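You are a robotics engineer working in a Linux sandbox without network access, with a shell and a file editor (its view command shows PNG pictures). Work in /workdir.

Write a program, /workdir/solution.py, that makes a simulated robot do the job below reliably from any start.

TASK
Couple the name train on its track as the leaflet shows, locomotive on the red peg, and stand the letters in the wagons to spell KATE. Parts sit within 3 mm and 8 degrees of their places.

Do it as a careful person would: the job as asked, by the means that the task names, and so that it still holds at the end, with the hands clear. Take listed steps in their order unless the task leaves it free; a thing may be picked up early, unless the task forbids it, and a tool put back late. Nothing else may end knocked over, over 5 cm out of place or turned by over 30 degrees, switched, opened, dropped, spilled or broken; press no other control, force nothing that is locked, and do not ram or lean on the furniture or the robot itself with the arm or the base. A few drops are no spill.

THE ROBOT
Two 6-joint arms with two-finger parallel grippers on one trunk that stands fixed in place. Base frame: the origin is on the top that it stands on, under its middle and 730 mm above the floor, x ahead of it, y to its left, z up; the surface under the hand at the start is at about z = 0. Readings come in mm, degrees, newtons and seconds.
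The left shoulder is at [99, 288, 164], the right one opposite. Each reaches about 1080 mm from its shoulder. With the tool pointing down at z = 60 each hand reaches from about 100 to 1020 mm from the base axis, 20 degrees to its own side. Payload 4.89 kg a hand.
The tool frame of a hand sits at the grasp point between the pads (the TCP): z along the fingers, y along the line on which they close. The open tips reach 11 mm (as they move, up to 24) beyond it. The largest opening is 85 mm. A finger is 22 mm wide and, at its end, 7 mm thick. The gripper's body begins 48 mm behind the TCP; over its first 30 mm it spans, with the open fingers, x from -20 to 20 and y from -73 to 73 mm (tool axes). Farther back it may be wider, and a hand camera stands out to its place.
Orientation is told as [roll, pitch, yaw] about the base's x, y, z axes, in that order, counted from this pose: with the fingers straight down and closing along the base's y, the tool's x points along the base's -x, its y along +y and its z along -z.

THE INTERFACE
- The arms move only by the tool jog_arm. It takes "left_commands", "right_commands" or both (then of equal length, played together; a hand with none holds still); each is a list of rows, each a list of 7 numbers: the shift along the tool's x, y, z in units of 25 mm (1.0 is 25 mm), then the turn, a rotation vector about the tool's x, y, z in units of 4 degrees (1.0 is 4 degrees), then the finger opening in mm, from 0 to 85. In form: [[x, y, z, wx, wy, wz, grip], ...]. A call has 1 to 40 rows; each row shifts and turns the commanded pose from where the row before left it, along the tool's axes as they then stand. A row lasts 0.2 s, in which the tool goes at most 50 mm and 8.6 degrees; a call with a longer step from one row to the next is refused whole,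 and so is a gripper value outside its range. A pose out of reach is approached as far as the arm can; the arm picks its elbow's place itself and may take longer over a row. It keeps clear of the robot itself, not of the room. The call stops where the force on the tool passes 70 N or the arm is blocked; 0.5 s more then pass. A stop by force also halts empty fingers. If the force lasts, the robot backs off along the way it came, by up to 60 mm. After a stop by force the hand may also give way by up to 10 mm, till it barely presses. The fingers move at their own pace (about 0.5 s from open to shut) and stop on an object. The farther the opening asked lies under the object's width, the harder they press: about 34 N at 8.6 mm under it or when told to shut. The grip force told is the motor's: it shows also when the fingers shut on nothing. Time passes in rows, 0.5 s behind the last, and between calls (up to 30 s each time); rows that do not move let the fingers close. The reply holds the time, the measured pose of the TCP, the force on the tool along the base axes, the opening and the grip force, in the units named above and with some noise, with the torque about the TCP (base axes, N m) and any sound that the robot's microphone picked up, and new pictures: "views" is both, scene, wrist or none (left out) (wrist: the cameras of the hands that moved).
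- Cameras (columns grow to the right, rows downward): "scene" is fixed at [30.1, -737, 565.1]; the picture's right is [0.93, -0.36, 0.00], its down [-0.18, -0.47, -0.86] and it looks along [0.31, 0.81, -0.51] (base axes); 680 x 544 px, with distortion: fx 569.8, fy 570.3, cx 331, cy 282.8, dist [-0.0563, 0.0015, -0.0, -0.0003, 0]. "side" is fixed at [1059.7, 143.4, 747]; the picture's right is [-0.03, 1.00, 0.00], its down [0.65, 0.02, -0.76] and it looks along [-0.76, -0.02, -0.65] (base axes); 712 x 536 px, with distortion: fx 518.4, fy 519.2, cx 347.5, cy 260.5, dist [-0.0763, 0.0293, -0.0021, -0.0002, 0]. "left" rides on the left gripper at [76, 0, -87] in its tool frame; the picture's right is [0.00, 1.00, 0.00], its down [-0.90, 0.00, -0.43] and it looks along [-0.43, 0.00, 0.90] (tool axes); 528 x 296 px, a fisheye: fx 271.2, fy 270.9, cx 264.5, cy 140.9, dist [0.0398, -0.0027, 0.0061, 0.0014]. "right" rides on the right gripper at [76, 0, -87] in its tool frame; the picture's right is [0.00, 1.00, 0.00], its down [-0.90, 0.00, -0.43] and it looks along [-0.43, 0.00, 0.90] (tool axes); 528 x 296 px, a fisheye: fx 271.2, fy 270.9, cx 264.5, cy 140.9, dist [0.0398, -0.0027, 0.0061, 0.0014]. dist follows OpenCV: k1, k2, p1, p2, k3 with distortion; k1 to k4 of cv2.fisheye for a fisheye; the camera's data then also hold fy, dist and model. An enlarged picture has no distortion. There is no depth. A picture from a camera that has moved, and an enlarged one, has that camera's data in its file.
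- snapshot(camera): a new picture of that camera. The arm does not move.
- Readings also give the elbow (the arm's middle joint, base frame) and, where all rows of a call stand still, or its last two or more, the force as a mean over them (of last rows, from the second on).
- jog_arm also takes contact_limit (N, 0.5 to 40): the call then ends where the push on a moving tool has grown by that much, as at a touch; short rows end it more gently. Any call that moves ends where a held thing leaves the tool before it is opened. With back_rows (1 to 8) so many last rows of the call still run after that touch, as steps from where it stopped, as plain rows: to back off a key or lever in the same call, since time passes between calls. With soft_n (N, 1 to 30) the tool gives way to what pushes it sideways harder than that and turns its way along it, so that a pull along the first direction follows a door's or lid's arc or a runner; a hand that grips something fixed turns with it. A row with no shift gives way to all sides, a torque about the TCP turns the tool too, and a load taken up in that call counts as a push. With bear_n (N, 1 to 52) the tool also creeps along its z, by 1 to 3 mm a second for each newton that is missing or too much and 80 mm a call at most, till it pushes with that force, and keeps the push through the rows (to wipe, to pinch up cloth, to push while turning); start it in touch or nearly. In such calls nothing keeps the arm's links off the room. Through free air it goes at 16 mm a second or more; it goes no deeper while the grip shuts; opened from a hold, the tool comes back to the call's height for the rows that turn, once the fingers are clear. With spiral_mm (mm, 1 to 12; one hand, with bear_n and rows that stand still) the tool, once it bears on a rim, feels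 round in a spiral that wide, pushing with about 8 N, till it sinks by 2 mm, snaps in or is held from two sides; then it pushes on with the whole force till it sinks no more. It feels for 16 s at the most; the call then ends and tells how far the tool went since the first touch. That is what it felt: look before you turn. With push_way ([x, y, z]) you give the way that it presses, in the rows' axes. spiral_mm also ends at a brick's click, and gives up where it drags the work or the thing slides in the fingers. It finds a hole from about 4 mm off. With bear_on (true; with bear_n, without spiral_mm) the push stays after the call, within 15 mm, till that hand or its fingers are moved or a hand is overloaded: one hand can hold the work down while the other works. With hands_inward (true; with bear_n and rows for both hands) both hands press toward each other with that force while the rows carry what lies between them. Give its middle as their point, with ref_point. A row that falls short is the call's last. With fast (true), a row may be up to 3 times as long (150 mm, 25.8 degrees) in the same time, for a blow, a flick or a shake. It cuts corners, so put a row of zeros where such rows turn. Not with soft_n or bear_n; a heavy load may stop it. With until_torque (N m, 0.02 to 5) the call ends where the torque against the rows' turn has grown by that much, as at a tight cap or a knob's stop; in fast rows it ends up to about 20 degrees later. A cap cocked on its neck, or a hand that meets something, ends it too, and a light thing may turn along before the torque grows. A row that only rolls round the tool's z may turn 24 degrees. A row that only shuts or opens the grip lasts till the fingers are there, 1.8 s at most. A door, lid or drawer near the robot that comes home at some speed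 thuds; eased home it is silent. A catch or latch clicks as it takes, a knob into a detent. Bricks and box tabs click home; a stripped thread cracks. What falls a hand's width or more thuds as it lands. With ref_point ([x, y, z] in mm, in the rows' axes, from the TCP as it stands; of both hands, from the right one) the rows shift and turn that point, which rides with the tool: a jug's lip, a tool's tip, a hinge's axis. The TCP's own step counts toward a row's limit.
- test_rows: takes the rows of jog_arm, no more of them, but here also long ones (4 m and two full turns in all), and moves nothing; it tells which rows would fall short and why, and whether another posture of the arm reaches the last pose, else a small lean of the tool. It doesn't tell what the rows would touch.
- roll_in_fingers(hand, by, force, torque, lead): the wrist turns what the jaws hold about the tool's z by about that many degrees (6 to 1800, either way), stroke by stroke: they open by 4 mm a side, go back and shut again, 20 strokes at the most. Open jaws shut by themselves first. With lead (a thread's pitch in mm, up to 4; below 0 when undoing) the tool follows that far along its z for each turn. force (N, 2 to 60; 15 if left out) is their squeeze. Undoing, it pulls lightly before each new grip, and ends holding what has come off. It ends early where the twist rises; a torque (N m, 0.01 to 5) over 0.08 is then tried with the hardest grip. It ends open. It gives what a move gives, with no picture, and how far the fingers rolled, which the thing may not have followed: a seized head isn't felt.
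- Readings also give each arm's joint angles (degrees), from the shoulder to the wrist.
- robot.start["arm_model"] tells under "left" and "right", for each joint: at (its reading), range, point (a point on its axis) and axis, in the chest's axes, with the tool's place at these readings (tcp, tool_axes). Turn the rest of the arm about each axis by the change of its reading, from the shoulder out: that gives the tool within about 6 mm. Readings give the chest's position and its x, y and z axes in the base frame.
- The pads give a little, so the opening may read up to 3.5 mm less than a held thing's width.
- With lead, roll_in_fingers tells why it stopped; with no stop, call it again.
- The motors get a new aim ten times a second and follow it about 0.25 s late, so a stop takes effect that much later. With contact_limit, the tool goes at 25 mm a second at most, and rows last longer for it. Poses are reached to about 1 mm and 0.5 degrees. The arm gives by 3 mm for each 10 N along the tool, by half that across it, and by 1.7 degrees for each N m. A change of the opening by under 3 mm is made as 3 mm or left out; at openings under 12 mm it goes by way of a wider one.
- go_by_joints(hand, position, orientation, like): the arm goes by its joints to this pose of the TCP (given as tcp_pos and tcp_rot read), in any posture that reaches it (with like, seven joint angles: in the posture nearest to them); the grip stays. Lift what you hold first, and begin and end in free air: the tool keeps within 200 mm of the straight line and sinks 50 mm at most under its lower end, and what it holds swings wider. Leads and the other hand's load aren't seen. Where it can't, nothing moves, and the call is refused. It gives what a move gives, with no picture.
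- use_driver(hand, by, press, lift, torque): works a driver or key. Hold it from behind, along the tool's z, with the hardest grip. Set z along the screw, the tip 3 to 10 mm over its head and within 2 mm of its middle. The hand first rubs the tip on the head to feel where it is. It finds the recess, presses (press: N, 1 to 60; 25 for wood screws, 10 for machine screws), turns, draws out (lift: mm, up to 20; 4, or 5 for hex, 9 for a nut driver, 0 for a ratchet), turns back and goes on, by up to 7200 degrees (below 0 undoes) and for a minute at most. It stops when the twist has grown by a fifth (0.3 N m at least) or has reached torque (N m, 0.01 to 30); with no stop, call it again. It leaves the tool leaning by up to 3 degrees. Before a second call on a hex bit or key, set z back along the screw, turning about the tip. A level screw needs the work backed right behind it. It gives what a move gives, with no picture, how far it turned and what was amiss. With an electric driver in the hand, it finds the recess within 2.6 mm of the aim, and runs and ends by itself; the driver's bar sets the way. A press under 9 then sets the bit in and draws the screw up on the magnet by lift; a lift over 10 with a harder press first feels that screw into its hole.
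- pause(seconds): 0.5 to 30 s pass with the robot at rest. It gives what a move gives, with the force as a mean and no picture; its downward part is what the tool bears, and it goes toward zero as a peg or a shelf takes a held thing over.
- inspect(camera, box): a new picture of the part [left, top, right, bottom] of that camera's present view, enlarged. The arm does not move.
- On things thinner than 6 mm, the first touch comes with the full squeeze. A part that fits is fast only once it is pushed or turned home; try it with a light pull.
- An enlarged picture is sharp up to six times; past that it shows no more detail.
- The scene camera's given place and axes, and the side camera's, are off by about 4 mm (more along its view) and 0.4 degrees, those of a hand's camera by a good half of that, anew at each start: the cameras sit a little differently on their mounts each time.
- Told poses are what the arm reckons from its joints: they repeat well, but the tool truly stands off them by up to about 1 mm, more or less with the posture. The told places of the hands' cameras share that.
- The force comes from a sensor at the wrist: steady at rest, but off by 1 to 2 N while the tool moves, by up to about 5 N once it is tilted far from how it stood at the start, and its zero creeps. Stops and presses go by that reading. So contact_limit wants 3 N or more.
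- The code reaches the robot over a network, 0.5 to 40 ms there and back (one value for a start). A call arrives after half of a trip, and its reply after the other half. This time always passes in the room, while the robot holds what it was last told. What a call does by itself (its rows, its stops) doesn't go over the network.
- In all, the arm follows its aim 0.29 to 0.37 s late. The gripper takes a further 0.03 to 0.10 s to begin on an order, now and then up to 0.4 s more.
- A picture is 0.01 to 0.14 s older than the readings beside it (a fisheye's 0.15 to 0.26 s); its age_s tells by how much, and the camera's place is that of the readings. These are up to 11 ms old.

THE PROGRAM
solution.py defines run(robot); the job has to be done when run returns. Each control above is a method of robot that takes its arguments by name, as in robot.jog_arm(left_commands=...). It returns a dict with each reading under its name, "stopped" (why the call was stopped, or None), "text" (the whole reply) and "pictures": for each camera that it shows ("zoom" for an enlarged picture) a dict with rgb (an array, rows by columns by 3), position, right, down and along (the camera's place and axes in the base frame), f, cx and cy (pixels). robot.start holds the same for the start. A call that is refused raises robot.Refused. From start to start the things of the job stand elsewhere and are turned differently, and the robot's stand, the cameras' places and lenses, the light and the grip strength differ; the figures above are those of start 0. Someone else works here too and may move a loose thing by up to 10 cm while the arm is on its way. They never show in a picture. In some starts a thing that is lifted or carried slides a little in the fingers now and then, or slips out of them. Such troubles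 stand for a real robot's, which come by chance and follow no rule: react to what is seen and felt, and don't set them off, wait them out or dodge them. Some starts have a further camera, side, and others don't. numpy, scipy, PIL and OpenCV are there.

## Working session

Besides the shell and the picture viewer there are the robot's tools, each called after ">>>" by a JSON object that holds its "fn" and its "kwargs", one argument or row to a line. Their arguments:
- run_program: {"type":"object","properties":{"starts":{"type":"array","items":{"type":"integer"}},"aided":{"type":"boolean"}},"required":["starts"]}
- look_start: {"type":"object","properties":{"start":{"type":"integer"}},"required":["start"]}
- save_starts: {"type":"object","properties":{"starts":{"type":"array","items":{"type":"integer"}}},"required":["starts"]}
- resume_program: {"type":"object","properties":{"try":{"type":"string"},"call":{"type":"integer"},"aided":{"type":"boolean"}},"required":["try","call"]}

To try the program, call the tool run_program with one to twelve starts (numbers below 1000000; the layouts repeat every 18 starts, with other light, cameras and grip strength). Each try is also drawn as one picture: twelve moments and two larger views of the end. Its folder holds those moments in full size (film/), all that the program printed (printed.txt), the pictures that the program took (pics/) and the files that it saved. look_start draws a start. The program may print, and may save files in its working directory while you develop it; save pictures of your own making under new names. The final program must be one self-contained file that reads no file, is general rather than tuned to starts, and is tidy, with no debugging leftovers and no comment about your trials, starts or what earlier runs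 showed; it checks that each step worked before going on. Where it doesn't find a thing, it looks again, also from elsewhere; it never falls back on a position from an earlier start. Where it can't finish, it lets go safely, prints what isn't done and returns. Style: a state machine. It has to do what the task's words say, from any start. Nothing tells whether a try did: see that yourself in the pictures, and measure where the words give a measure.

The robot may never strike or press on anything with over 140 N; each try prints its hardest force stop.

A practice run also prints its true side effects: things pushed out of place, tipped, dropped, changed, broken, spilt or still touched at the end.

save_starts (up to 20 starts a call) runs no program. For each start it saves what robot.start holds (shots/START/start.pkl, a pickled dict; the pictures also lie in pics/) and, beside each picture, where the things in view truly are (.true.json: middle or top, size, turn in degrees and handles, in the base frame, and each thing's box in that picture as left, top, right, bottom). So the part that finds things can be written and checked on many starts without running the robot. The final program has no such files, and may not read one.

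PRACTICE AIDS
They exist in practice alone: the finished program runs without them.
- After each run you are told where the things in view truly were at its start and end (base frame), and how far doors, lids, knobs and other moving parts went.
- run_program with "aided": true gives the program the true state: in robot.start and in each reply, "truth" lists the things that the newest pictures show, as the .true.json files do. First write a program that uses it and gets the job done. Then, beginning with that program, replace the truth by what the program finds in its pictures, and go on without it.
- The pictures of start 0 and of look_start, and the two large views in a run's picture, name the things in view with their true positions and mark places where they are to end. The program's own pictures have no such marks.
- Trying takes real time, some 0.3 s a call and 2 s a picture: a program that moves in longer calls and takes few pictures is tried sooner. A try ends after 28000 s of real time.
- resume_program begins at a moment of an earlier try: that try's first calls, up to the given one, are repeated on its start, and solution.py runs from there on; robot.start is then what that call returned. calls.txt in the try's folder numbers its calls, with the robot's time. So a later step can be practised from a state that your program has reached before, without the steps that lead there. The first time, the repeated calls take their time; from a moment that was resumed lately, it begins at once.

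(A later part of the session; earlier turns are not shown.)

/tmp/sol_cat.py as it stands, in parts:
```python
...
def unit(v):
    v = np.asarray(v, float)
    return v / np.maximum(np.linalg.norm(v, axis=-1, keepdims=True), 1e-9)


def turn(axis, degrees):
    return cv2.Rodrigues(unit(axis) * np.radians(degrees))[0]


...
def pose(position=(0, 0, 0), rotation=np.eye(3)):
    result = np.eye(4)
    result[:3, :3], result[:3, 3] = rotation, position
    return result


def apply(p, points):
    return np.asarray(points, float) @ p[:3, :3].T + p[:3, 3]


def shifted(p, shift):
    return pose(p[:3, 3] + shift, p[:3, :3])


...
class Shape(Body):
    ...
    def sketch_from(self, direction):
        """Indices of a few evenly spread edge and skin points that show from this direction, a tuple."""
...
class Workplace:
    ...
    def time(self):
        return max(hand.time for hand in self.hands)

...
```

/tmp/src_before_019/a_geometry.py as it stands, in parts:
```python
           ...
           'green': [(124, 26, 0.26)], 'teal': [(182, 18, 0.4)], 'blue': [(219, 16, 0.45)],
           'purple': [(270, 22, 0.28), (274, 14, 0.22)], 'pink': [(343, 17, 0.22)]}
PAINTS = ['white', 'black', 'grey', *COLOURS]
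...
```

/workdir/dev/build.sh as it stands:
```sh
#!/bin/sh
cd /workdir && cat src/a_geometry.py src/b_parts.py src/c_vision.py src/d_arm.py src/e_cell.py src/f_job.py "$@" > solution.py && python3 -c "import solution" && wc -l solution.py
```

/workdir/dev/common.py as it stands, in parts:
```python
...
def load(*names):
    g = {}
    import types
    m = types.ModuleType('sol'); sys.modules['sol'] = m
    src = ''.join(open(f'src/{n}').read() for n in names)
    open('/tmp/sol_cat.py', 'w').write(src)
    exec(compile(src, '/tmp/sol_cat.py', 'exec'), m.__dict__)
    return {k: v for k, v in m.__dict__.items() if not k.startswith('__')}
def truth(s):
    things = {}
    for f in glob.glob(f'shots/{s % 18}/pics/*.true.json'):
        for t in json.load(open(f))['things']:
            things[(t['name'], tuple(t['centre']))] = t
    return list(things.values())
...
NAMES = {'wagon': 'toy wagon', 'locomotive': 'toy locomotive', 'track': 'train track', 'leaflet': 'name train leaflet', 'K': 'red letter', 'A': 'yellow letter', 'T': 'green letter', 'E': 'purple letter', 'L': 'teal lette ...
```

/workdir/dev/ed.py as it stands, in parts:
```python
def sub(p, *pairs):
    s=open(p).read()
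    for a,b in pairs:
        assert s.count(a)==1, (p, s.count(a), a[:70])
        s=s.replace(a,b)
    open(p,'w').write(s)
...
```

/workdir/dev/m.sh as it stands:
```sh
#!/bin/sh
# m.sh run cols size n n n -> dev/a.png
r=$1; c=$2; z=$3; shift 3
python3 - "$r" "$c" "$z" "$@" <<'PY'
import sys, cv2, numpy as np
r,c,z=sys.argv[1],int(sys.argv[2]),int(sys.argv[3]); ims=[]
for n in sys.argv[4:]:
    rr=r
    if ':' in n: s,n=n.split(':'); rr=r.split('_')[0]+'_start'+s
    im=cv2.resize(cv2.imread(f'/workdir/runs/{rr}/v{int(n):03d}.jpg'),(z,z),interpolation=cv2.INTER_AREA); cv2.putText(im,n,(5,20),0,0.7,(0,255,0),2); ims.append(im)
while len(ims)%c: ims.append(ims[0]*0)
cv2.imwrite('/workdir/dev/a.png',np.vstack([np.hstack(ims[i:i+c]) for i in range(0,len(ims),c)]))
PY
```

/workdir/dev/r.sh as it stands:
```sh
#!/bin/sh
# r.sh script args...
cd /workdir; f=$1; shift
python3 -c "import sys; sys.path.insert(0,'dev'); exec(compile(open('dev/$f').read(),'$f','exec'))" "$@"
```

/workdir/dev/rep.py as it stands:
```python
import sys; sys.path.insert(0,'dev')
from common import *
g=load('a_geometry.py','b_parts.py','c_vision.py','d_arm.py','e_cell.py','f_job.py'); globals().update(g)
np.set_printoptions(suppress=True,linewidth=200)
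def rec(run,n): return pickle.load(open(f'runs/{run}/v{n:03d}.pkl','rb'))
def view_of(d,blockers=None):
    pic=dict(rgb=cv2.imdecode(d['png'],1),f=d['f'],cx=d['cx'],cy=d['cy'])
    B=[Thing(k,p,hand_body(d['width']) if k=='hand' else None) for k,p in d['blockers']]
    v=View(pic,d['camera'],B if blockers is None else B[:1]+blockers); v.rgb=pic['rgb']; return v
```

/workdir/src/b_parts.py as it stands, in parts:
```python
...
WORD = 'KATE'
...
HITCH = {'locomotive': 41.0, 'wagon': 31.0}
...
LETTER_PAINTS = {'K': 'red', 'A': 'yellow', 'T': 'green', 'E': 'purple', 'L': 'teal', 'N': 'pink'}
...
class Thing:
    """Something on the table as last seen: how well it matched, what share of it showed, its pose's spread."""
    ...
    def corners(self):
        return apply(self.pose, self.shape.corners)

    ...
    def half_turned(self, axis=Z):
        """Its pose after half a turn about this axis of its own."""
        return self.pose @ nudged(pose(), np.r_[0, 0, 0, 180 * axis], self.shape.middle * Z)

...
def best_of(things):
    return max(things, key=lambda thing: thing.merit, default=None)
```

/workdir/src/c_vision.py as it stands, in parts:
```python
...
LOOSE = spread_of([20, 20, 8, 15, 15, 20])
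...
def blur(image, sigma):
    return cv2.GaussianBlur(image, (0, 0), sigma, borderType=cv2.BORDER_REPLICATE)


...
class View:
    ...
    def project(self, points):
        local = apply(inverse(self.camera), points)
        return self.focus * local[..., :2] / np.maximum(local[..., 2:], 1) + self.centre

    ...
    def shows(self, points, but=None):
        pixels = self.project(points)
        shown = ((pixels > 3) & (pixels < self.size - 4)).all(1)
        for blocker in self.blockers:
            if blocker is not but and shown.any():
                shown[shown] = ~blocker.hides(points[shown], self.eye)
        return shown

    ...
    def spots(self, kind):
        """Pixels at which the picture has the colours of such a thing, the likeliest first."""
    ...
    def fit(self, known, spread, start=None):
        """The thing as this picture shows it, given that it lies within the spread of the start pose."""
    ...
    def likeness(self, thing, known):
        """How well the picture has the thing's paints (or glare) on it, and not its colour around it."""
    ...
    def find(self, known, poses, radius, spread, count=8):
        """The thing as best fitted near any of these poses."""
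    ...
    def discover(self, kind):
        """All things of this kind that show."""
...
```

```bash
cd /workdir && cat > dev/x.py <<'EOF'
from rep import *
O={};N={}
for i in (0,1): O.update(pickle.load(open(f'/tmp/disc_old{i}.pkl','rb'))); N.update(pickle.load(open(f'/tmp/disc_new{i}.pkl','rb')))
print(sum(v[3] for v in O.values()),sum(v[3] for v in N.values()))
dm=[]
def desc(k,t):
    T=Thing(k,t[1]); return f"{t[0]:.2f} {t[2].round()} tilt {T.tilt:.0f} low {T.corners[:,2].min():.1f}"
for key in O:
    st,k,o,_=O[key]; n=N[key][2]
    if k=='wagon':
        if len(o)!=len(n): print(key,st,k,len(o),len(n))
        continue
    bo=max(o,key=lambda t:t[0],default=None); bn=max(n,key=lambda t:t[0],default=None)
    if bo is None and bn is None: continue
    if bo is None or bn is None or abs(bo[0]-bn[0])>0.1 or np.linalg.norm(bo[2]-bn[2])>9:
        print(key[0][9:],key[1],st,k,'|',bo and desc(k,bo),'|',bn and desc(k,bn))
    if bo and bn: dm.append(bn[0]-bo[0])
print(np.mean(dm),len(dm))
EOF
dev/r.sh x.py
```

```text
392.7571151256561 351.66933822631836
72 83 look_round K | 0.68 [232.  58.  16.] tilt 92 low 10.4 | 0.75 [228.  61.   7.] tilt 91 low 2.0
72 90 examine K | 0.56 [223.  65.   9.] tilt 89 low 4.1 | 0.79 [226.  63.   4.] tilt 90 low -0.2
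72 97 examine A | 0.60 [ 299. -363.   29.] tilt 3 low 3.2 | 0.71 [ 300. -364.   30.] tilt 0 low 4.6
74 68 look_round A | 0.59 [466.  32.  25.] tilt 93 low 20.0 | 0.60 [467.  44.   3.] tilt 91 low -1.9
74 76 examine A | 0.64 [461.  43.  14.] tilt 94 low 7.7 | 0.75 [467.  44.   5.] tilt 88 low -0.2
74 95 look_round T | 0.62 [ 467. -203.   30.] tilt 72 low 7.7 | 0.71 [ 463. -201.   19.] tilt 87 low 3.1
74 134 look_round E | 0.71 [476. -98.  19.] tilt 85 low 11.6 | 0.78 [477. -96.   9.] tilt 88 low 3.5
74 135 examine E | 0.52 [ 464. -116.   38.] tilt 101 low 29.3 | 0.86 [478. -94.   3.] tilt 91 low -0.9
('017_start77', 31) examine wagon 2 1
77 60 examine K | 0.62 [ 358. -361.   30.] tilt 0 low 4.3 | 0.52 [ 356. -363.   27.] tilt 2 low 1.4
77 63 examine K | None | 0.76 [465.  11.   3.] tilt 90 low -1.0
77 75 look_round A | 0.59 [ 192. -179.   27.] tilt 94 low 21.1 | 0.60 [ 183. -174.   13.] tilt 91 low 8.0
77 83 examine A | 0.52 [ 168. -170.   19.] tilt 85 low 10.6 | 0.63 [ 178. -170.    3.] tilt 91 low -1.7
77 100 look_round T | 0.60 [ 394. -169.   23.] tilt 94 low 16.9 | 0.67 [ 402. -163.    5.] tilt 93 low -0.2
77 109 examine T | 0.58 [ 403. -170.   12.] tilt 88 low 7.0 | 0.73 [ 403. -163.    4.] tilt 91 low -0.1
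77 111 examine T | None | 0.77 [ 402. -163.    4.] tilt 90 low -0.6
79 88 examine A | 0.43 [ 467. -279.   24.] tilt 84 low 14.0 | 0.71 [ 455. -269.    2.] tilt 91 low -2.0
79 90 examine A | None | 0.67 [ 472. -303.    6.] tilt 91 low 2.0
79 92 examine A | 0.42 [ 477. -315.   18.] tilt 96 low 11.1 | 0.72 [ 488. -314.    4.] tilt 90 low -0.1
79 94 examine A | 0.43 [ 474. -310.   23.] tilt 97 low 15.8 | 0.77 [ 488. -314.    4.] tilt 90 low 0.2
79 96 examine A | 0.54 [ 492. -320.   14.] tilt 87 low 7.4 | 0.67 [ 488. -314.    4.] tilt 90 low -0.4
79 104 examine A | None | 0.64 [ 452. -326.    4.] tilt 90 low 0.2
79 131 examine E | None | 0.89 [470. -79.   5.] tilt 90 low 0.5
79 143 examine E | 0.46 [ 284. -198.   27.] tilt 157 low -1.9 | 0.92 [ 272. -185.    4.] tilt 90 low 0.2
83 63 look_round K | 0.67 [460. -36.  16.] tilt 95 low 9.7 | 0.76 [460. -30.   6.] tilt 92 low 0.7
83 70 examine K | 0.43 [466. -41.  21.] tilt 97 low 13.5 | 0.80 [461. -30.   5.] tilt 90 low 0.7
83 76 look_round K | 0.66 [221.   2.  16.] tilt 70 low 3.3 | 0.70 [222.   0.   5.] tilt 86 low -1.5
83 77 examine K | 0.47 [223.  -8.  17.] tilt 87 low 10.1 | 0.72 [222.   1.   3.] tilt 90 low -1.2
83 79 examine K | 0.53 [215.  -0.  14.] tilt 93 low 8.4 | 0.82 [222.   1.   5.] tilt 90 low 0.7
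83 88 look_round A | 0.67 [ 313. -144.   16.] tilt 93 low 10.5 | 0.72 [ 313. -136.    4.] tilt 90 low -0.3
83 102 look_round A | 0.72 [145. -92.  28.] tilt 106 low 15.6 | 0.85 [147. -95.  16.] tilt 109 low 3.8
83 117 look_round T | 0.74 [246. 119.  19.] tilt 94 low 13.0 | 0.79 [243. 124.   9.] tilt 91 low 4.3
83 128 examine T | 0.52 [243. 160.  17.] tilt 86 low 10.0 | 0.86 [252. 161.   4.] tilt 90 low -0.1
83 139 look_round E | None | 0.60 [ 371. -174.   58.] tilt 1 low 32.8
83 140 look_round E | None | 0.59 [ 370. -174.   61.] tilt 2 low 35.2
83 141 look_round E | None | 0.69 [ 369. -175.   64.] tilt 175 low 37.2
88 88 examine A | 0.58 [245.  89.  12.] tilt 91 low 6.5 | 0.73 [240.  90.   5.] tilt 90 low 0.9
88 104 look_round T | 0.69 [272. -46.  17.] tilt 86 low 10.7 | 0.79 [274. -44.   7.] tilt 89 low 2.8
88 113 examine T | None | 0.84 [276. -43.   4.] tilt 90 low 0.0
88 115 examine T | 0.45 [239.   3.  26.] tilt 96 low 18.4 | 0.79 [253.  -6.   4.] tilt 90 low -0.7
73 73 examine K | 0.56 [ 375. -368.   28.] tilt 1 low 2.5 | 0.67 [ 377. -367.   30.] tilt 0 low 4.5
73 133 examine K | None | 0.73 [398. -31.  51.] tilt 77 low 30.9
73 138 examine K | None | 0.74 [398. -31.  52.] tilt 77 low 31.9
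73 169 examine K | None | 0.72 [399. -30.  53.] tilt 77 low 32.3
73 173 examine K | None | 0.78 [398. -32.  51.] tilt 78 low 31.2
73 206 examine E | 0.51 [ 336. -228.   30.] tilt 175 low 2.8 | 0.89 [ 323. -215.    4.] tilt 90 low -0.6
73 208 examine E | None | 0.88 [ 284. -206.    5.] tilt 90 low 0.4
73 210 look_round E | 0.71 [ 295. -219.   19.] tilt 86 low 11.0 | 0.88 [ 290. -216.    7.] tilt 90 low 2.6
73 220 examine E | None | 0.89 [ 289. -215.    5.] tilt 90 low 0.7
76 106 examine T | None | 0.77 [ 331. -257.    5.] tilt 90 low 0.5
76 108 examine T | 0.51 [ 336. -261.   10.] tilt 96 low 2.9 | 0.82 [ 332. -257.    4.] tilt 90 low 0.1
76 114 examine T | 0.60 [ 332. -262.   11.] tilt 88 low 6.2 | 0.82 [ 332. -257.    4.] tilt 90 low 0.2
78 64 look_round K | 0.65 [486.  96.  15.] tilt 90 low 10.1 | 0.73 [489. 100.   5.] tilt 89 low 0.7
78 65 examine K | 0.36 [481.  86.  26.] tilt 100 low 16.2 | 0.77 [489. 100.   5.] tilt 91 low 0.1
80 96 look_round K | 0.65 [321.   3.  16.] tilt 86 low 10.0 | 0.76 [325.   3.   5.] tilt 93 low -4.3
85 61 look_round K | 0.55 [ 363. -226.   12.] tilt 75 low -1.8 | 0.66 [ 365. -222.    0.] tilt 92 low -7.6
85 68 examine K | 0.50 [ 363. -232.   15.] tilt 91 low 9.6 | 0.69 [ 364. -224.    5.] tilt 91 low 0.3
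85 70 examine K | 0.36 [ 356. -239.   28.] tilt 101 low 18.5 | 0.67 [ 364. -224.    5.] tilt 91 low 0.4
85 72 examine K | 0.39 [ 370. -231.   17.] tilt 96 low 10.1 | 0.71 [ 364. -224.    4.] tilt 90 low -0.7
85 91 examine A | 0.50 [270.  27.  17.] tilt 92 low 10.8 | 0.75 [269.  36.   5.] tilt 90 low 0.8
85 108 look_round T | 0.68 [275.  -5.  22.] tilt 94 low 15.5 | 0.73 [268.  -4.   9.] tilt 91 low 4.8
89 60 examine K | 0.65 [ 378. -265.   31.] tilt 0 low 5.1 | 0.52 [ 382. -266.   27.] tilt 4 low 1.5
89 62 look_round K | 0.64 [275.  62.  15.] tilt 93 low 9.6 | 0.70 [271.  65.   7.] tilt 91 low 1.5
89 69 examine K | 0.39 [262.  70.  17.] tilt 97 low 9.0 | 0.80 [268.  67.   3.] tilt 90 low -0.7
89 71 examine K | None | 0.74 [268.  66.   4.] tilt 90 low -0.0
89 80 examine A | 0.64 [ 303. -365.   31.] tilt 0 low 5.5 | 0.53 [ 305. -366.   30.] tilt 3 low 4.2
89 82 look_round A | 0.63 [ 332. -115.   12.] tilt 88 low 5.7 | 0.67 [ 334. -113.    2.] tilt 103 low -7.5
89 90 examine A | 0.44 [ 342. -101.   21.] tilt 20 low -6.8 | 0.72 [ 335. -113.    5.] tilt 90 low 0.3
89 107 look_round T | 0.55 [348. 172.  35.] tilt 86 low 24.7 | 0.75 [347. 187.   7.] tilt 68 low -10.0
89 116 examine T | 0.66 [347. 190.  19.] tilt 70 low 5.8 | 0.81 [346. 186.  12.] tilt 71 low -0.4
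89 119 examine T | 0.46 [346. 190.  17.] tilt 85 low 10.9 | 0.76 [353. 185.   3.] tilt 90 low -0.7
89 120 examine T | 0.53 [356. 177.  19.] tilt 95 low 12.5 | 0.68 [353. 186.   4.] tilt 90 low 0.1
89 122 examine T | 0.51 [355. 194.  18.] tilt 89 low 12.9 | 0.84 [353. 185.   4.] tilt 90 low 0.1
89 124 examine T | None | 0.72 [354. 185.   6.] tilt 90 low 1.7
89 126 examine T | 0.46 [365. 188.  21.] tilt 83 low 12.2 | 0.84 [353. 186.   3.] tilt 91 low -1.6
0.05587963440125281 200
```

```bash
cd /workdir && grep -n "view 13[5-9]\|view 14[0-4]" runs/017_start83/trace.txt | head -3; awk '/view 136/,/view 143/' runs/017_start83/trace.txt | grep -v "  fit\|seen [wLN]" | cut -c1-170 | head -60; dev/m.sh 017_start83 3 500 138 139 141
```

```text
1474:[1140]   view 135
1485:[1145]   view 136
1495:[1150]   view 137
[1145]   view 136
[1145]   home? True T [ 0.78  0.72  0.82  0.53 -1.1  -0.56]
[1145] ACCEPT step 7 call 676 
[1145] CHOOSE step 7 call 676 
[1145] EXAMINE step 8 call 676 E [ 449.7 -316.6   30.8] yaw -90.1 tilt 0.9 up [-0.    0.02  1.  ]
[1149]   travel right [ 403. -274.  201.] tilt 20 True
[1150]   grip 85 -> 85.0 F [0.1, 1.7, 1.3]
[1150]   view 137
[1150]     find E s0.65 sh1.00 d [ 2.17  2.45 -2.75  1.52 -1.64 -0.94]
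[1150]     find N s0.68 sh1.00 d [-0.06  1.02 -0.7  -0.29  0.15  0.02]
[1150]     seen E [ 452.1 -318.5   27. ] yaw -91.1 tilt 2.7 s0.66 sh1.00
[1150] MAKE_PLAN step 8 call 680 E [ 452.1 -318.5   27. ] yaw -91.1 tilt 2.7 up [0.03 0.04 1.  ]
[1150] PICK step 8 call 682 right w8 o30 cost 0.0 z [ 0.  0. -1.] x [ 1. -0.  0.] stop None
[1160]   travel right [ 449. -317.  101.] tilt 3 True
[1160]   view 138
[1160]     find E s0.67 sh1.00 d [-3.81 -3.82  1.71 -2.29  2.72  1.21]
[1162]   feel right to [ 449.2 -316.9   82.8] off [ 0.2 -0.2  0.1] F [0.0, 1.5, 1.5]
[1166]   feel right to [ 449.3 -316.2   47.8] off [-0.2 -0.4  0.4] F [0.9, 1.4, 0.5]
[1167]   grip 0 -> 8.1 F [0.4, 0.8, 0.9]
[1169]   feel right to [ 449.3 -316.5   61.8] off [-0.3 -0.1  0.5] F [0.0, 1.6, 0.2]
[1169] PUT_IN_PLACE step 8 call 689 
[1172]   STOPPED stopped in row 12 (right hand): the held thing left the tool; the commanded pose is now the measured one
[1172] RECOVER step 8 call 691 the arm was stopped on its way
[1174] LOOK_ROUND step 8 call 693 
[1177]   travel right [ 326. -247.  358.] tilt 6 True
[1179]   grip 85 -> 85.0 F [0.2, 1.0, 0.6]
[1179]   view 139
[1183]   travel right [ 328. -189.  358.] tilt 6 True
[1183]   view 140
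[1186]   travel right [ 402. -282.  358.] tilt 6 True
[1186]   view 141
[1191]   travel right [ 257. -355.  358.] tilt 6 True
[1191]   view 142
[1191]     find L s0.74 sh1.00 d [ 0.28  0.47  0.23 -0.02  0.32  0.21]
[1191]     find N s0.76 sh1.00 d [ 0.82  0.83  0.18  0.37 -0.22 -0.16]
[1191]     seen E [ 379.3 -162.9   40.7] yaw -86.2 tilt 1.9 s0.73 sh0.58
[1191] INSPECT step 8 call 706 
[1202]   travel right [354.  93. 148.] tilt 8 True
[1202]   view 143
```

View /workdir/dev/a.png

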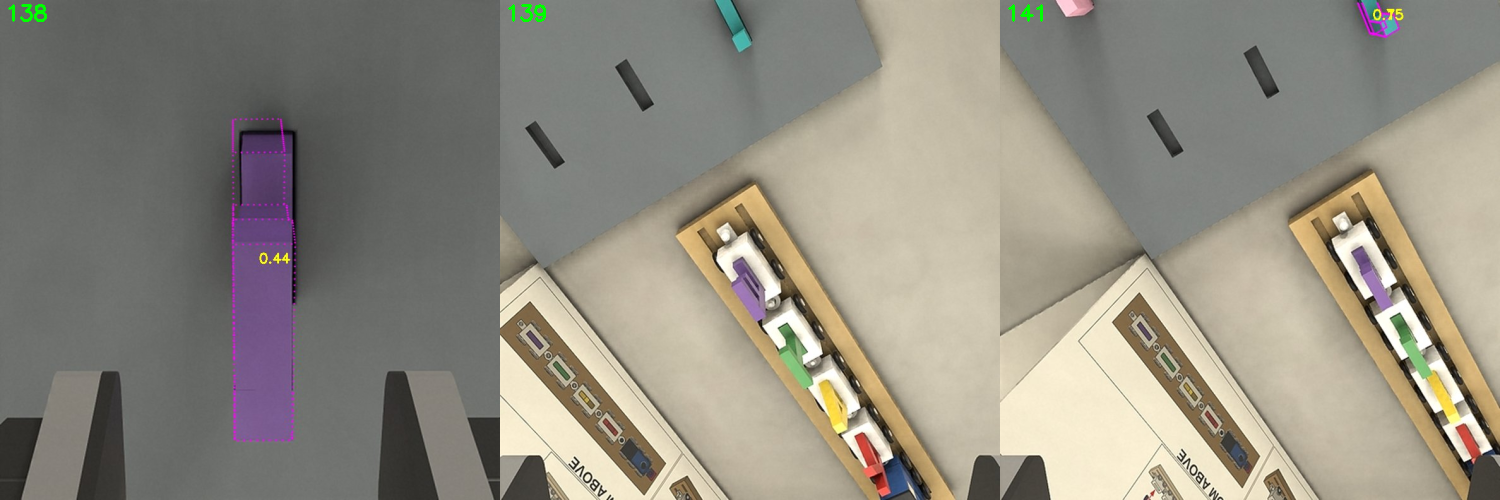

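```bash
cd /workdir && cat > dev/x.py <<'EOF'
from rep import *
N={}
for i in (0,1): N.update(pickle.load(open(f'/tmp/disc_new{i}.pkl','rb')))
rows=[]
for (run,n),(st,k,T,_) in N.items():
    if st!='examine' or not T: continue
    s=int(run.split('start')[1]); tr=[np.array(t['centre']) for t in truth(s) if t['name']==NAMES[k]]
    v=None
    for m,p,mid in T:
        c=min(tr,key=lambda c:np.linalg.norm(c-mid),default=None)
        if c is None or np.linalg.norm(c-mid)>12: continue
        v=v or view_of(rec(run,n)); t=Thing(k,p); t.merit=m
        a=v.fit(t,LOOSE/4)
        ray=unit(t.middle-v.eye)
        b=best_of([t]+[v.fit(t,LOOSE/4,shifted(p,d*ray)) for d in (-5,5)])
        e=[np.linalg.norm(x.middle-c) for x in (t,best_of([t,a]),b)]
        rows.append([k in WORD,*e,t.merit,max(t.merit,a.merit),b.merit])
rows=np.array(rows)
for L in (0,1):
    r=rows[rows[:,0]==L]; print(L,len(r),r[:,1:].mean(0).round(2),np.percentile(r[:,1:4],90,axis=0).round(1),r[:,1:4].max(0).round(1))
EOF
dev/r.sh x.py
```

```text
0 74 [2.7  2.69 2.75 0.69 0.7  0.7 ] [4.4 4.4 4.4] [4.9 4.9 4.9]
1 47 [2.84 2.88 3.33 0.66 0.66 0.66] [5.1 5.1 5.2] [ 7.8  8.1 11.3]
```

```bash
cd /workdir && cat dev/v_survey.py; cat dev/o_plan.py | head -40; ls runs
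```

```text
import sys; sys.path.insert(0,'dev')
from common import *
g=load('a_geometry.py','b_parts.py','c_vision.py','d_arm.py'); globals().update(g)
sys.modules['sol'].GOOD_ENOUGH=0.25
ims=[]; kinds=sys.argv[1].split(',')
def main():
  for s in map(int,sys.argv[2:]):
    d=pickle.load(open(f'runs/006_start{s}/out.pkl','rb')); T=truth(s)
    t=[t for t in T if t['name']=='name train leaflet'][0]
    R=turn(Z,t['yaw']); lf=Thing('leaflet',pose(np.array(t['centre'])-R@SHAPES['leaflet'].middle,R))
    t0=time.time(); out=[]; seen=set(); false=[]
    for vi,v in enumerate(d['views'][1:],1):
        view=View(v['pic'],cam_of(v['pic']),[lf,Thing('hand',v['tool'],hand_body(85))]); th=[]; tx=[]
        for kind in kinds:
            for f in view.discover(kind):
                c=[t for t in T if t['name']==NAMES[kind]]
                if not c: continue
                t=min(c,key=lambda t:np.linalg.norm(t['centre']-f.middle))
                e=f.middle-t['centre']; R=f.pose[:3,:3]
                dy=(np.degrees(np.arctan2(R[1,0],R[0,0]))-t['yaw']+180)%360-180; dt=f.tilt-t['tilt']
                if kind in 'AT': dy=(dy+90)%180-90
                ok=np.linalg.norm(e)<14 and abs(dy)<8 and abs(dt)<8
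                if ok: out.append(f'{kind[0]}{f.merit*100:.0f}'); seen.add(tuple(t['centre']))
                elif np.linalg.norm(e)<30: false.append(f'~{vi}{kind[0]}{f.merit:.2f}/{f.shown:.1f}({dy:.0f},{dt:.0f})')
                else: false.append(f'!{vi}{kind[0]}{f.merit:.2f}/{f.shown:.1f}')
                th.append(f); tx.append(f'{f.merit:.2f}')
    print(s,f'{time.time()-t0:.0f}s',*out); print('   BAD',*false,'MISSED',[(t['name'],t['centre']) for t in T if t['name'] in [NAMES[k] for k in kinds] and tuple(t['centre']) not in seen])
main()
import sys; sys.path.insert(0,'dev')
from common import *
g=load('a_geometry.py','b_parts.py','c_vision.py','d_arm.py','e_cell.py','f_job.py'); globals().update(g)
np.set_printoptions(suppress=True,linewidth=200)
KIND={v:k for k,v in NAMES.items()}
class Fake:
    class Refused(Exception): pass
    def __init__(s,n): s.start=pickle.load(open(f'shots/{n}/start.pkl','rb'))
    def test_rows(s,**k): return dict(text='every row is in reach')
def thing_of(t,way=0):
    k=KIND[t['name']]; R=turn(Z,t['yaw'])
    if t['tilt']>60: R=R@turn(X,t['tilt']*(1 if way%2 else -1))
    elif t['tilt']>2: R=R@turn(turn(Z,90*way)@X,t['tilt'])
    th=Thing(k,pose(np.array(t['centre'])-R@SHAPES[k].middle,R)); th.merit=0.7
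    if k in HITCH and t['tilt']>2: th.pose[2,3]-=th.corners[:,2].min()
    return th
REAL=pickle.load(open('dev/real.pkl','rb'))
def setup(s,way=0):
    job=Job(Fake(s)); P=job.place
    for h in P.hands: h.tool=h.aim=h.rest.copy()
    for i,t in enumerate(truth(s)):
        if t['name'] not in KIND: continue
        th=thing_of(t,way)
        if (s,i) in REAL and t['tilt']>2: th.pose=shifted(REAL[s,i],t['centre']-apply(REAL[s,i],th.shape.middle))
        if th.kind=='track': th.pose[2,3]=0; P.train=Train(th)
        elif th.kind=='leaflet': P.leaflet=th
        else: P.loose.append(th)
    P.clutter={s:0.0 for s in SPOTS}
    return job
if __name__=='__main__':
  for s in map(int,sys.argv[1:]):
    job=setup(s,s); P=job.place; out=[]; t0=time.time()
    for step in range(9):
        job.step=step
        if not job.candidates(): out.append(STEPS[step]+' missing'); continue
        job.part=min(job.candidates(),key=job.awkwardness)
        for rep in range(3):
            n=len(Planner(P,job.part,[]).picks(grasps_of(job.part.kind),job.part.pose,job.part)); st=job.make_plan()
            if st!=job.pick: out.append(f'FAIL{step} {job.part.middle.round()} picks {n}'); break
            G=job.plan.grasp
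002_start0
003_start1
004_start15
005_start15
006_start0
006_start12
006_start13
006_start14
006_start3
006_start4
006_start5
006_start7
006_start9
007_start15
008_start0
008_start1
008_start15
008_start3
009_start20
009_start22
009_start23
009_start24
009_start25
009_start26
009_start27
009_start28
009_start29
009_start30
009_start31
009_start32
010_start16
010_start17
010_start23
010_start24
010_start27
010_start32
011_start36
011_start37
011_start39
011_start40
011_start44
011_start51
012_start37
012_start39
012_start44
012_start46
012_start51
012_start54
013_start37
013_start39
013_start46
013_start51
013_start58
013_start66
014_start39
014_start57
014_start63
014_start64
014_start68
014_start71
015_start14
016_start75
016_start81
016_start82
016_start84
016_start86
016_start87
017_start72
017_start73
017_start74
017_start76
017_start77
017_start78
017_start79
017_start80
017_start83
017_start85
017_start88
017_start89
018_start88
```

```bash
cd /workdir && sed -i "s#open(f'src/{n}')#open(f\"{__import__('os').environ.get('SRC','src')}/{n}\")#" dev/common.py && cat > dev/v_sv2.py <<'EOF'
from rep import *
tot=Counter()
for run in sorted(glob.glob('runs/01[67]_start*')):
    run=run[5:]; s=int(run.split('start')[1]); T=truth(s); seen={}; bad=[]; t0=time.time()
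    for n in range(1,16):
        d=rec(run,n)
        if d['state']!='survey': continue
        v=view_of(d)
        for kind in (*HITCH,*LETTER_PAINTS,'track'):
            for f in v.discover(kind):
                c=[t for t in T if t['name']==NAMES[kind]]
                if not c: continue
                t=min(c,key=lambda t:np.linalg.norm(t['centre']-f.middle))
                e=f.middle-t['centre']; R=f.pose[:3,:3]
                dy=(np.degrees(np.arctan2(R[1,0],R[0,0]))-t['yaw']+180)%360-180; dt=f.tilt-t['tilt']
                if kind in 'ATN': dy=(dy+90)%180-90
                ok=np.linalg.norm(e)<14 and abs(dy)<10 and abs(dt)<10
                if ok: seen[tuple(t['centre'])]=max(f.merit,seen.get(tuple(t['centre']),0)); tot['ok']+=1
                elif np.linalg.norm(e)<30: bad.append(f'~{n}{kind[0]}{f.merit:.2f}/{f.shown:.1f}'); tot['near']+=1
                else: bad.append(f'!{n}{kind[0]}{f.merit:.2f}/{f.shown:.1f}'); tot['false']+=1
    miss=[(t['name'],t['centre']) for t in T if t['name'] in NAMES.values() and 'leaflet' not in t['name'] and tuple(t['centre']) not in seen]
    tot['miss']+=len(miss)
    print(s,f'{time.time()-t0:.0f}s least {min(seen.values()):.2f}',*bad,'MISSED' if miss else '',*miss,flush=True)
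print(tot)
EOF
(SRC=/tmp/src_before_019 dev/r.sh v_sv2.py > /tmp/sv_old.txt 2>&1 & dev/r.sh v_sv2.py > /tmp/sv_new.txt 2>&1; wait); cut -c1-230 /tmp/sv_old.txt; cut -c1-230 /tmp/sv_new.txt
```

```text
Still running in the background as job /tmp/bash_jobs.1000/816acbc1fba4 (pid 9136).
```

```bash
cut -c1-200 /tmp/sv_old.txt; cut -c1-200 /tmp/sv_new.txt
```

```text
75 69s least 0.57 !8N0.50/1.0 ~11E0.84/1.0 
81 40s least 0.59 !10N0.40/0.5 ~13E0.77/1.0 !13N0.45/1.0 MISSED ('pink letter', [400.0, -465.0, 30.0])
82 45s least 0.62 !8N0.41/0.6 
84 58s least 0.61 !12N0.47/1.0 ~15E0.68/1.0 MISSED ('pink letter', [400.0, -415.0, 30.0])
86 51s least 0.62 ~3L0.47/0.7 !8N0.44/1.0 ~9E0.60/0.9 
87 51s least 0.59 
72 56s least 0.59 !8N0.51/1.0 
73 53s least 0.60 !5w0.37/0.8 !8N0.55/0.7 !11N0.49/1.0 MISSED ('pink letter', [450.0, -465.0, 30.0])
74 62s least 0.60 ~8L0.71/0.7 !8N0.55/0.8 ~11T0.77/1.0 !11N0.54/1.0 MISSED ('pink letter', [450.0, -465.0, 30.0])
76 48s least 0.59 !8N0.41/0.7 
77 52s least 0.56 ~8K0.43/0.8 ~11A0.40/0.9 !11N0.46/1.0 
78 55s least 0.54 !8N0.47/1.0 
79 50s least 0.60 
80 48s least 0.61 ~9E0.65/0.8 
83 49s least 0.62 !10w0.38/1.0 
85 34s least 0.60 
88 35s least 0.52 !8N0.52/1.0 !10w0.38/1.0 !11N0.45/0.5 
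89 52s least 0.60 ~9E0.57/0.9 
Counter({'ok': 461, 'false': 19, 'near': 11, 'miss': 4})
75 63s least 0.57 !8N0.50/1.0 
81 40s least 0.58 !10N0.40/0.5 ~13E0.77/1.0 !13N0.45/1.0 ~13N0.38/1.0 MISSED ('pink letter', [400.0, -465.0, 30.0])
82 45s least 0.62 !8N0.40/0.6 
84 63s least 0.61 ~7w0.38/0.7 !12N0.47/1.0 ~15E0.68/1.0 MISSED ('pink letter', [400.0, -415.0, 30.0])
86 57s least 0.62 ~3L0.46/0.7 !8N0.44/1.0 ~9E0.60/0.9 
87 52s least 0.59 
72 61s least 0.59 !8N0.51/1.0 
73 57s least 0.60 ~5l0.38/1.0 !5w0.45/1.0 !8N0.55/0.7 !11N0.49/1.0 MISSED ('pink letter', [450.0, -465.0, 30.0])
74 61s least 0.60 !8N0.55/0.8 ~11T0.78/1.0 !11N0.54/1.0 MISSED ('pink letter', [450.0, -465.0, 30.0])
76 46s least 0.59 !8N0.41/0.7 
77 54s least 0.56 ~11A0.39/0.9 !11N0.45/1.0 
78 61s least 0.54 !8N0.47/1.0 
79 51s least 0.60 
80 50s least 0.61 ~9E0.65/0.8 
83 45s least 0.62 
85 32s least 0.45 
88 39s least 0.52 !8N0.52/1.0 !10w0.36/1.0 !11N0.45/0.5 
89 47s least 0.60 ~9E0.60/0.9 
Counter({'ok': 471, 'false': 18, 'near': 11, 'miss': 4})
```

```bash
cd /workdir && cat > dev/x.py <<'EOF'
from rep import *
ims=[]
for run,n in (('016_start81',13),('016_start84',15),('017_start73',11),('017_start74',11)):
    s=int(run.split('start')[1]); c=[np.array(t['centre']) for t in truth(s) if t['name']=='pink letter'][0]
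    for m in range(5,16):
        d=rec(run,m)
        if d['state']!='survey': continue
        v=view_of(d)
        if v.shows(c[None])[0]:
            u=v.project(c).astype(int); hsv=cv2.cvtColor(v.rgb,cv2.COLOR_RGB2HSV)
            t=Thing('N',pose(c-(0,0,25.5),turn(Z,-90))); f=v.find(t,[t.pose],10,LOOSE/4,1)
            print(run,m,u,'merit',round(float(f.merit),2),'like',round(float(v.likeness(f,f)),2),'shown',round(f.shown,2),[p for p in v.spots('N')])
            pm=(v.paints[PAINTS.index('pink')]*255).astype(np.uint8)
            im=np.hstack([v.rgb[:,:,::-1],cv2.cvtColor(pm,cv2.COLOR_GRAY2BGR)]); ims.append(cv2.resize(im,None,fx=0.7,fy=0.7))
while len(ims)%2: ims.append(ims[0]*0)
cv2.imwrite('dev/a.png',np.vstack([np.hstack(ims[i:i+2]) for i in range(0,min(len(ims),6),2)]))
EOF
dev/r.sh x.py
```

```text
016_start81 12 [518 344] merit 0.56 like 1.0 shown 0.62 [array([527, 339]), array([432, 188])]
016_start81 13 [177 303] merit 0.23 like 0.31 shown 1.0 [array([145,  95]), array([168, 314])]
016_start84 15 [207 245] merit 0.22 like 0.3 shown 1.0 [array([184,  17]), array([206, 251])]
017_start73 11 [239 337] merit 0.35 like 0.52 shown 1.0 [array([233, 346]), array([216, 144])]
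017_start74 11 [238 335] merit 0.31 like 0.5 shown 1.0 [array([236, 338]), array([220, 138])]
```

View /workdir/dev/a.png

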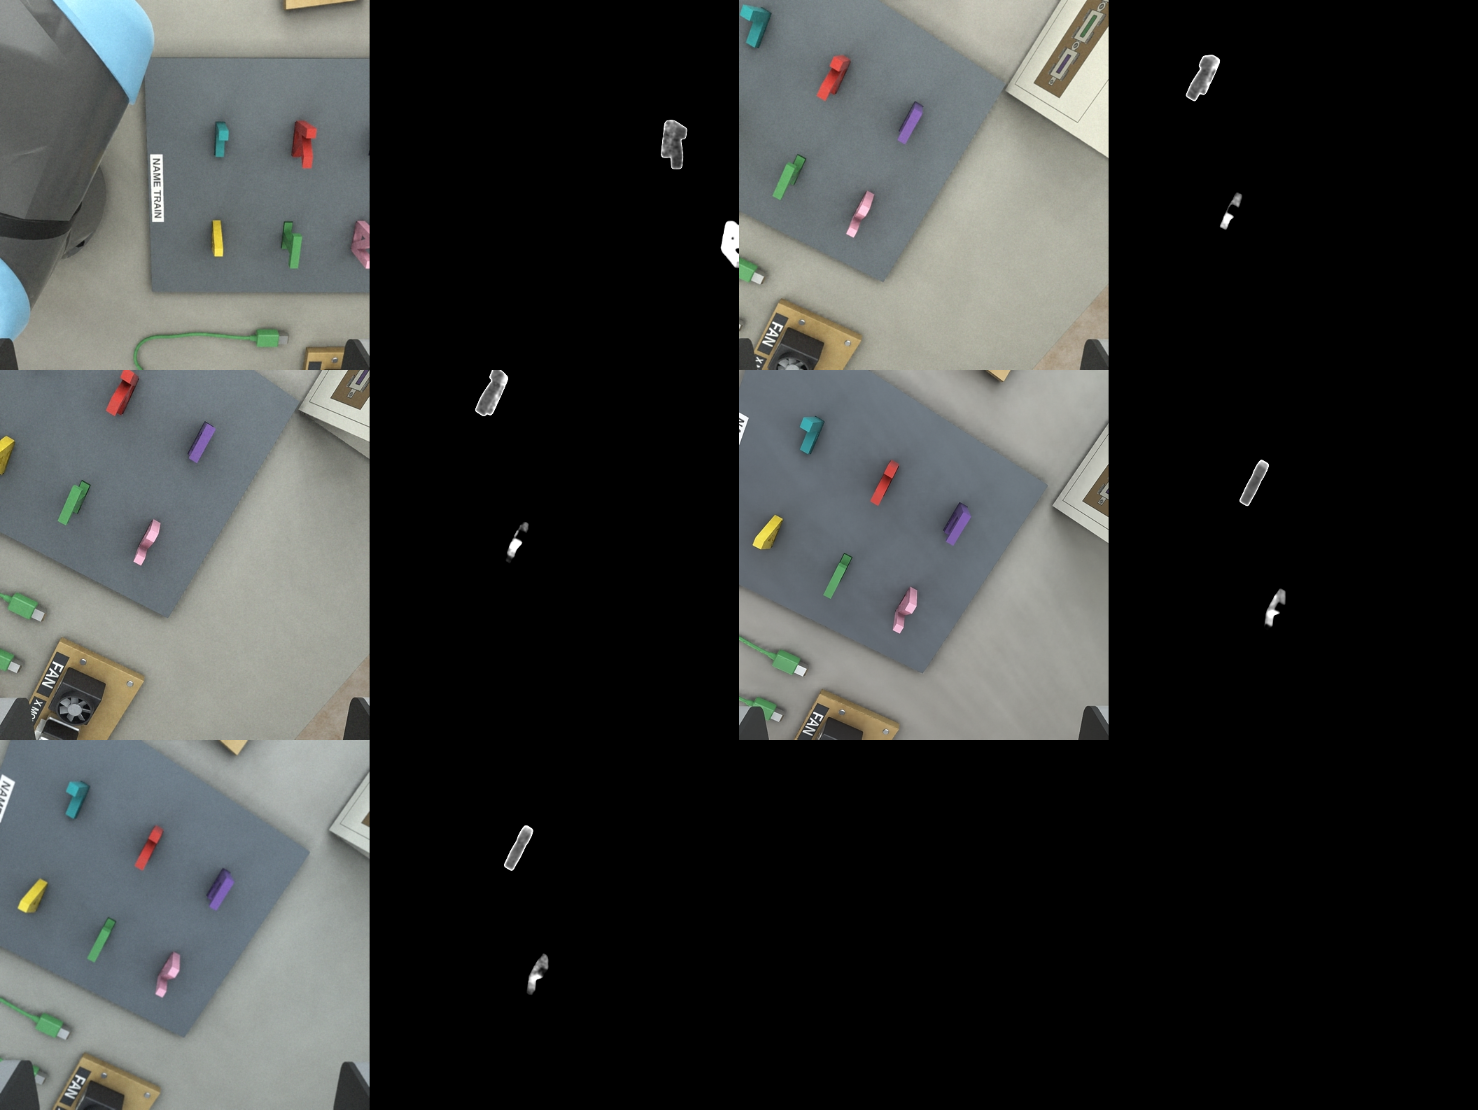

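```bash
cd /workdir && cat > dev/x.py <<'EOF'
from rep import *
res={'N':[], 'K':[]}
for run in sorted(glob.glob('runs/01[67]_start*')):
    run=run[5:]; s=int(run.split('start')[1])
    for m in range(2,16):
        d=rec(run,m)
        if d['state']!='survey': continue
        v=None
        for k in 'NK':
            c=[np.array(t['centre']) for t in truth(s) if t['name']==NAMES[k]]
            if not c: continue
            c=c[0]; v=v or view_of(d)
            t=Thing(k,pose(c-(0,0,25.5),turn(Z,-90)))
            if not v.shows(t.corners).all(): continue
            f=v.find(t,[t.pose,t.half_turned()],10,LOOSE/4,1)
            if f.merit<0.15: continue
            pixels=v.image[::4,::4].reshape(-1,3)+1; paleness=pixels.min(1)/pixels.max(1); greys=pixels[paleness>=np.percentile(paleness,65)]
            bal=blur(v.image,0.8)/np.median(greys/greys.mean(1,keepdims=True),axis=0); hsv=cv2.cvtColor(bal,cv2.COLOR_RGB2HSV)
            skin=f.shape.sketch_from(tuple(np.round(4*unit((v.eye-f.landmark)@f.pose[:3,:3]))))[1]
            u=v.project(apply(f.pose,f.shape.skin[skin])).round().astype(int).clip(0,527); H=hsv[u[:,1],u[:,0]]; H[:,0]=(H[:,0]+180)%360-180
            res[k].append((s,m,np.percentile(H[:,0],[20,50,80]).round(),np.percentile(H[:,1],[20,50,80]).round(2)))
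for k in res:
    print(k)
    for r in res[k]: print(*r)
EOF
dev/r.sh x.py | awk '{printf "%s   |", $0; if (NR%3==0) print ""}'
```

```text
N   |75 11 [-36. -34. -31.] [0.24 0.26 0.3 ]   |81 13 [-50. -37. -32.] [0.18 0.25 0.27]   |
82 11 [-12. -11. -11.] [0.28 0.29 0.32]   |84 15 [-40. -37. -31.] [0.22 0.24 0.29]   |86 11 [-35. -33. -29.] [0.24 0.26 0.31]   |
87 12 [-14. -13. -11.] [0.25 0.27 0.34]   |72 8 [-34. -32. -28.] [0.26 0.3  0.33]   |72 11 [-33. -31. -28.] [0.26 0.27 0.33]   |
73 11 [-40. -35. -29.] [0.21 0.26 0.3 ]   |74 11 [-38. -35. -31.] [0.23 0.25 0.29]   |76 11 [-12. -11. -11.] [0.3  0.32 0.35]   |
77 11 [-33. -33. -31.] [0.25 0.26 0.29]   |78 8 [-34. -32. -28.] [0.26 0.29 0.32]   |78 11 [-35. -33. -30.] [0.26 0.28 0.31]   |
79 11 [-13. -11. -10.] [0.29 0.31 0.36]   |80 11 [-15. -11. -11.] [0.25 0.31 0.36]   |83 11 [-16. -12. -11.] [0.23 0.31 0.35]   |
85 11 [-12. -11. -11.] [0.3  0.32 0.37]   |88 11 [-36. -34. -30.] [0.26 0.27 0.31]   |89 11 [-11. -10. -10.] [0.32 0.34 0.38]   |
K   |75 8 [-1.  1.  1.] [0.6  0.64 0.68]   |75 9 [-2.  0.  1.] [0.55 0.67 0.7 ]   |
75 10 [-1.  1.  2.] [0.53 0.62 0.68]   |81 12 [-0.  1.  2.] [0.57 0.62 0.67]   |81 13 [-4. -1.  1.] [0.48 0.58 0.64]   |
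82 10 [1. 2. 3.] [0.56 0.63 0.67]   |82 11 [3. 4. 4.] [0.62 0.7  0.75]   |84 12 [-0.  1.  1.] [0.57 0.64 0.67]   |
84 13 [-1.  1.  2.] [0.55 0.67 0.69]   |84 14 [-1.  1.  2.] [0.56 0.64 0.71]   |86 8 [-2. -0.  1.] [0.51 0.6  0.65]   |
86 9 [-1.  1.  2.] [0.56 0.72 0.73]   |87 9 [3. 4. 4.] [0.68 0.7  0.74]   |87 10 [3. 4. 4.] [0.58 0.74 0.76]   |
72 8 [-3. -0.  1.] [0.53 0.6  0.67]   |72 9 [-1.  1.  2.] [0.54 0.71 0.74]   |73 11 [-1.  1.  1.] [0.55 0.64 0.69]   |
74 11 [-2.  1.  1.] [0.52 0.63 0.69]   |76 11 [3. 3. 4.] [0.61 0.7  0.75]   |77 10 [0. 1. 2.] [0.58 0.64 0.68]   |
77 11 [-2.  1.  2.] [0.54 0.65 0.69]   |78 8 [-4. -1.  1.] [0.51 0.6  0.65]   |78 9 [-3.  1.  1.] [0.48 0.68 0.72]   |
79 9 [1. 2. 3.] [0.62 0.71 0.75]   |79 11 [3. 4. 4.] [0.63 0.71 0.75]   |80 8 [3. 3. 4.] [0.59 0.66 0.7 ]   |
80 9 [3. 3. 4.] [0.63 0.74 0.77]   |83 8 [3. 3. 4.] [0.61 0.66 0.7 ]   |83 11 [4. 4. 4.] [0.66 0.71 0.77]   |
85 8 [2. 3. 3.] [0.57 0.65 0.71]   |85 11 [3. 3. 4.] [0.68 0.72 0.76]   |88 8 [-3. -1.  1.] [0.51 0.59 0.66]   |
88 9 [-1.  1.  1.] [0.56 0.7  0.72]   |89 8 [3. 4. 4.] [0.6  0.69 0.74]   |89 9 [1. 3. 4.] [0.5  0.73 0.79]   |
```

```bash
cd /workdir && python3 - <<'EOF'
import sys; sys.path.insert(0,'dev')
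from ed import *
sub('src/a_geometry.py',("'pink': [(343, 17, 0.22)]","'pink': [(348, 7, 0.22), (326, 16, 0.17)]"))
EOF
sed "s/for kind in (\*HITCH,\*LETTER_PAINTS,'track')/for kind in 'N'/; s/if t\['name'\] in NAMES.values() and 'leaflet' not in t\['name'\]/if t['name']=='pink letter'/; s/min(seen.values())/min(seen.values(),default=0)/" dev/v_sv2.py > dev/x.py && dev/r.sh x.py | cut -c1-150
```

```text
75 3s least 0.75 
81 3s least 0.75 
82 2s least 0.75 
84 2s least 0.74 
86 2s least 0.74 
87 3s least 0.71 
72 2s least 0.67 
73 2s least 0.68 
74 2s least 0.61 
76 2s least 0.64 
77 2s least 0.64 
78 3s least 0.68 
79 2s least 0.67 
80 2s least 0.72 
83 2s least 0.68 
85 2s least 0.66 
88 2s least 0.70 
89 3s least 0.73 
Counter({'ok': 25, 'miss': 0})
```

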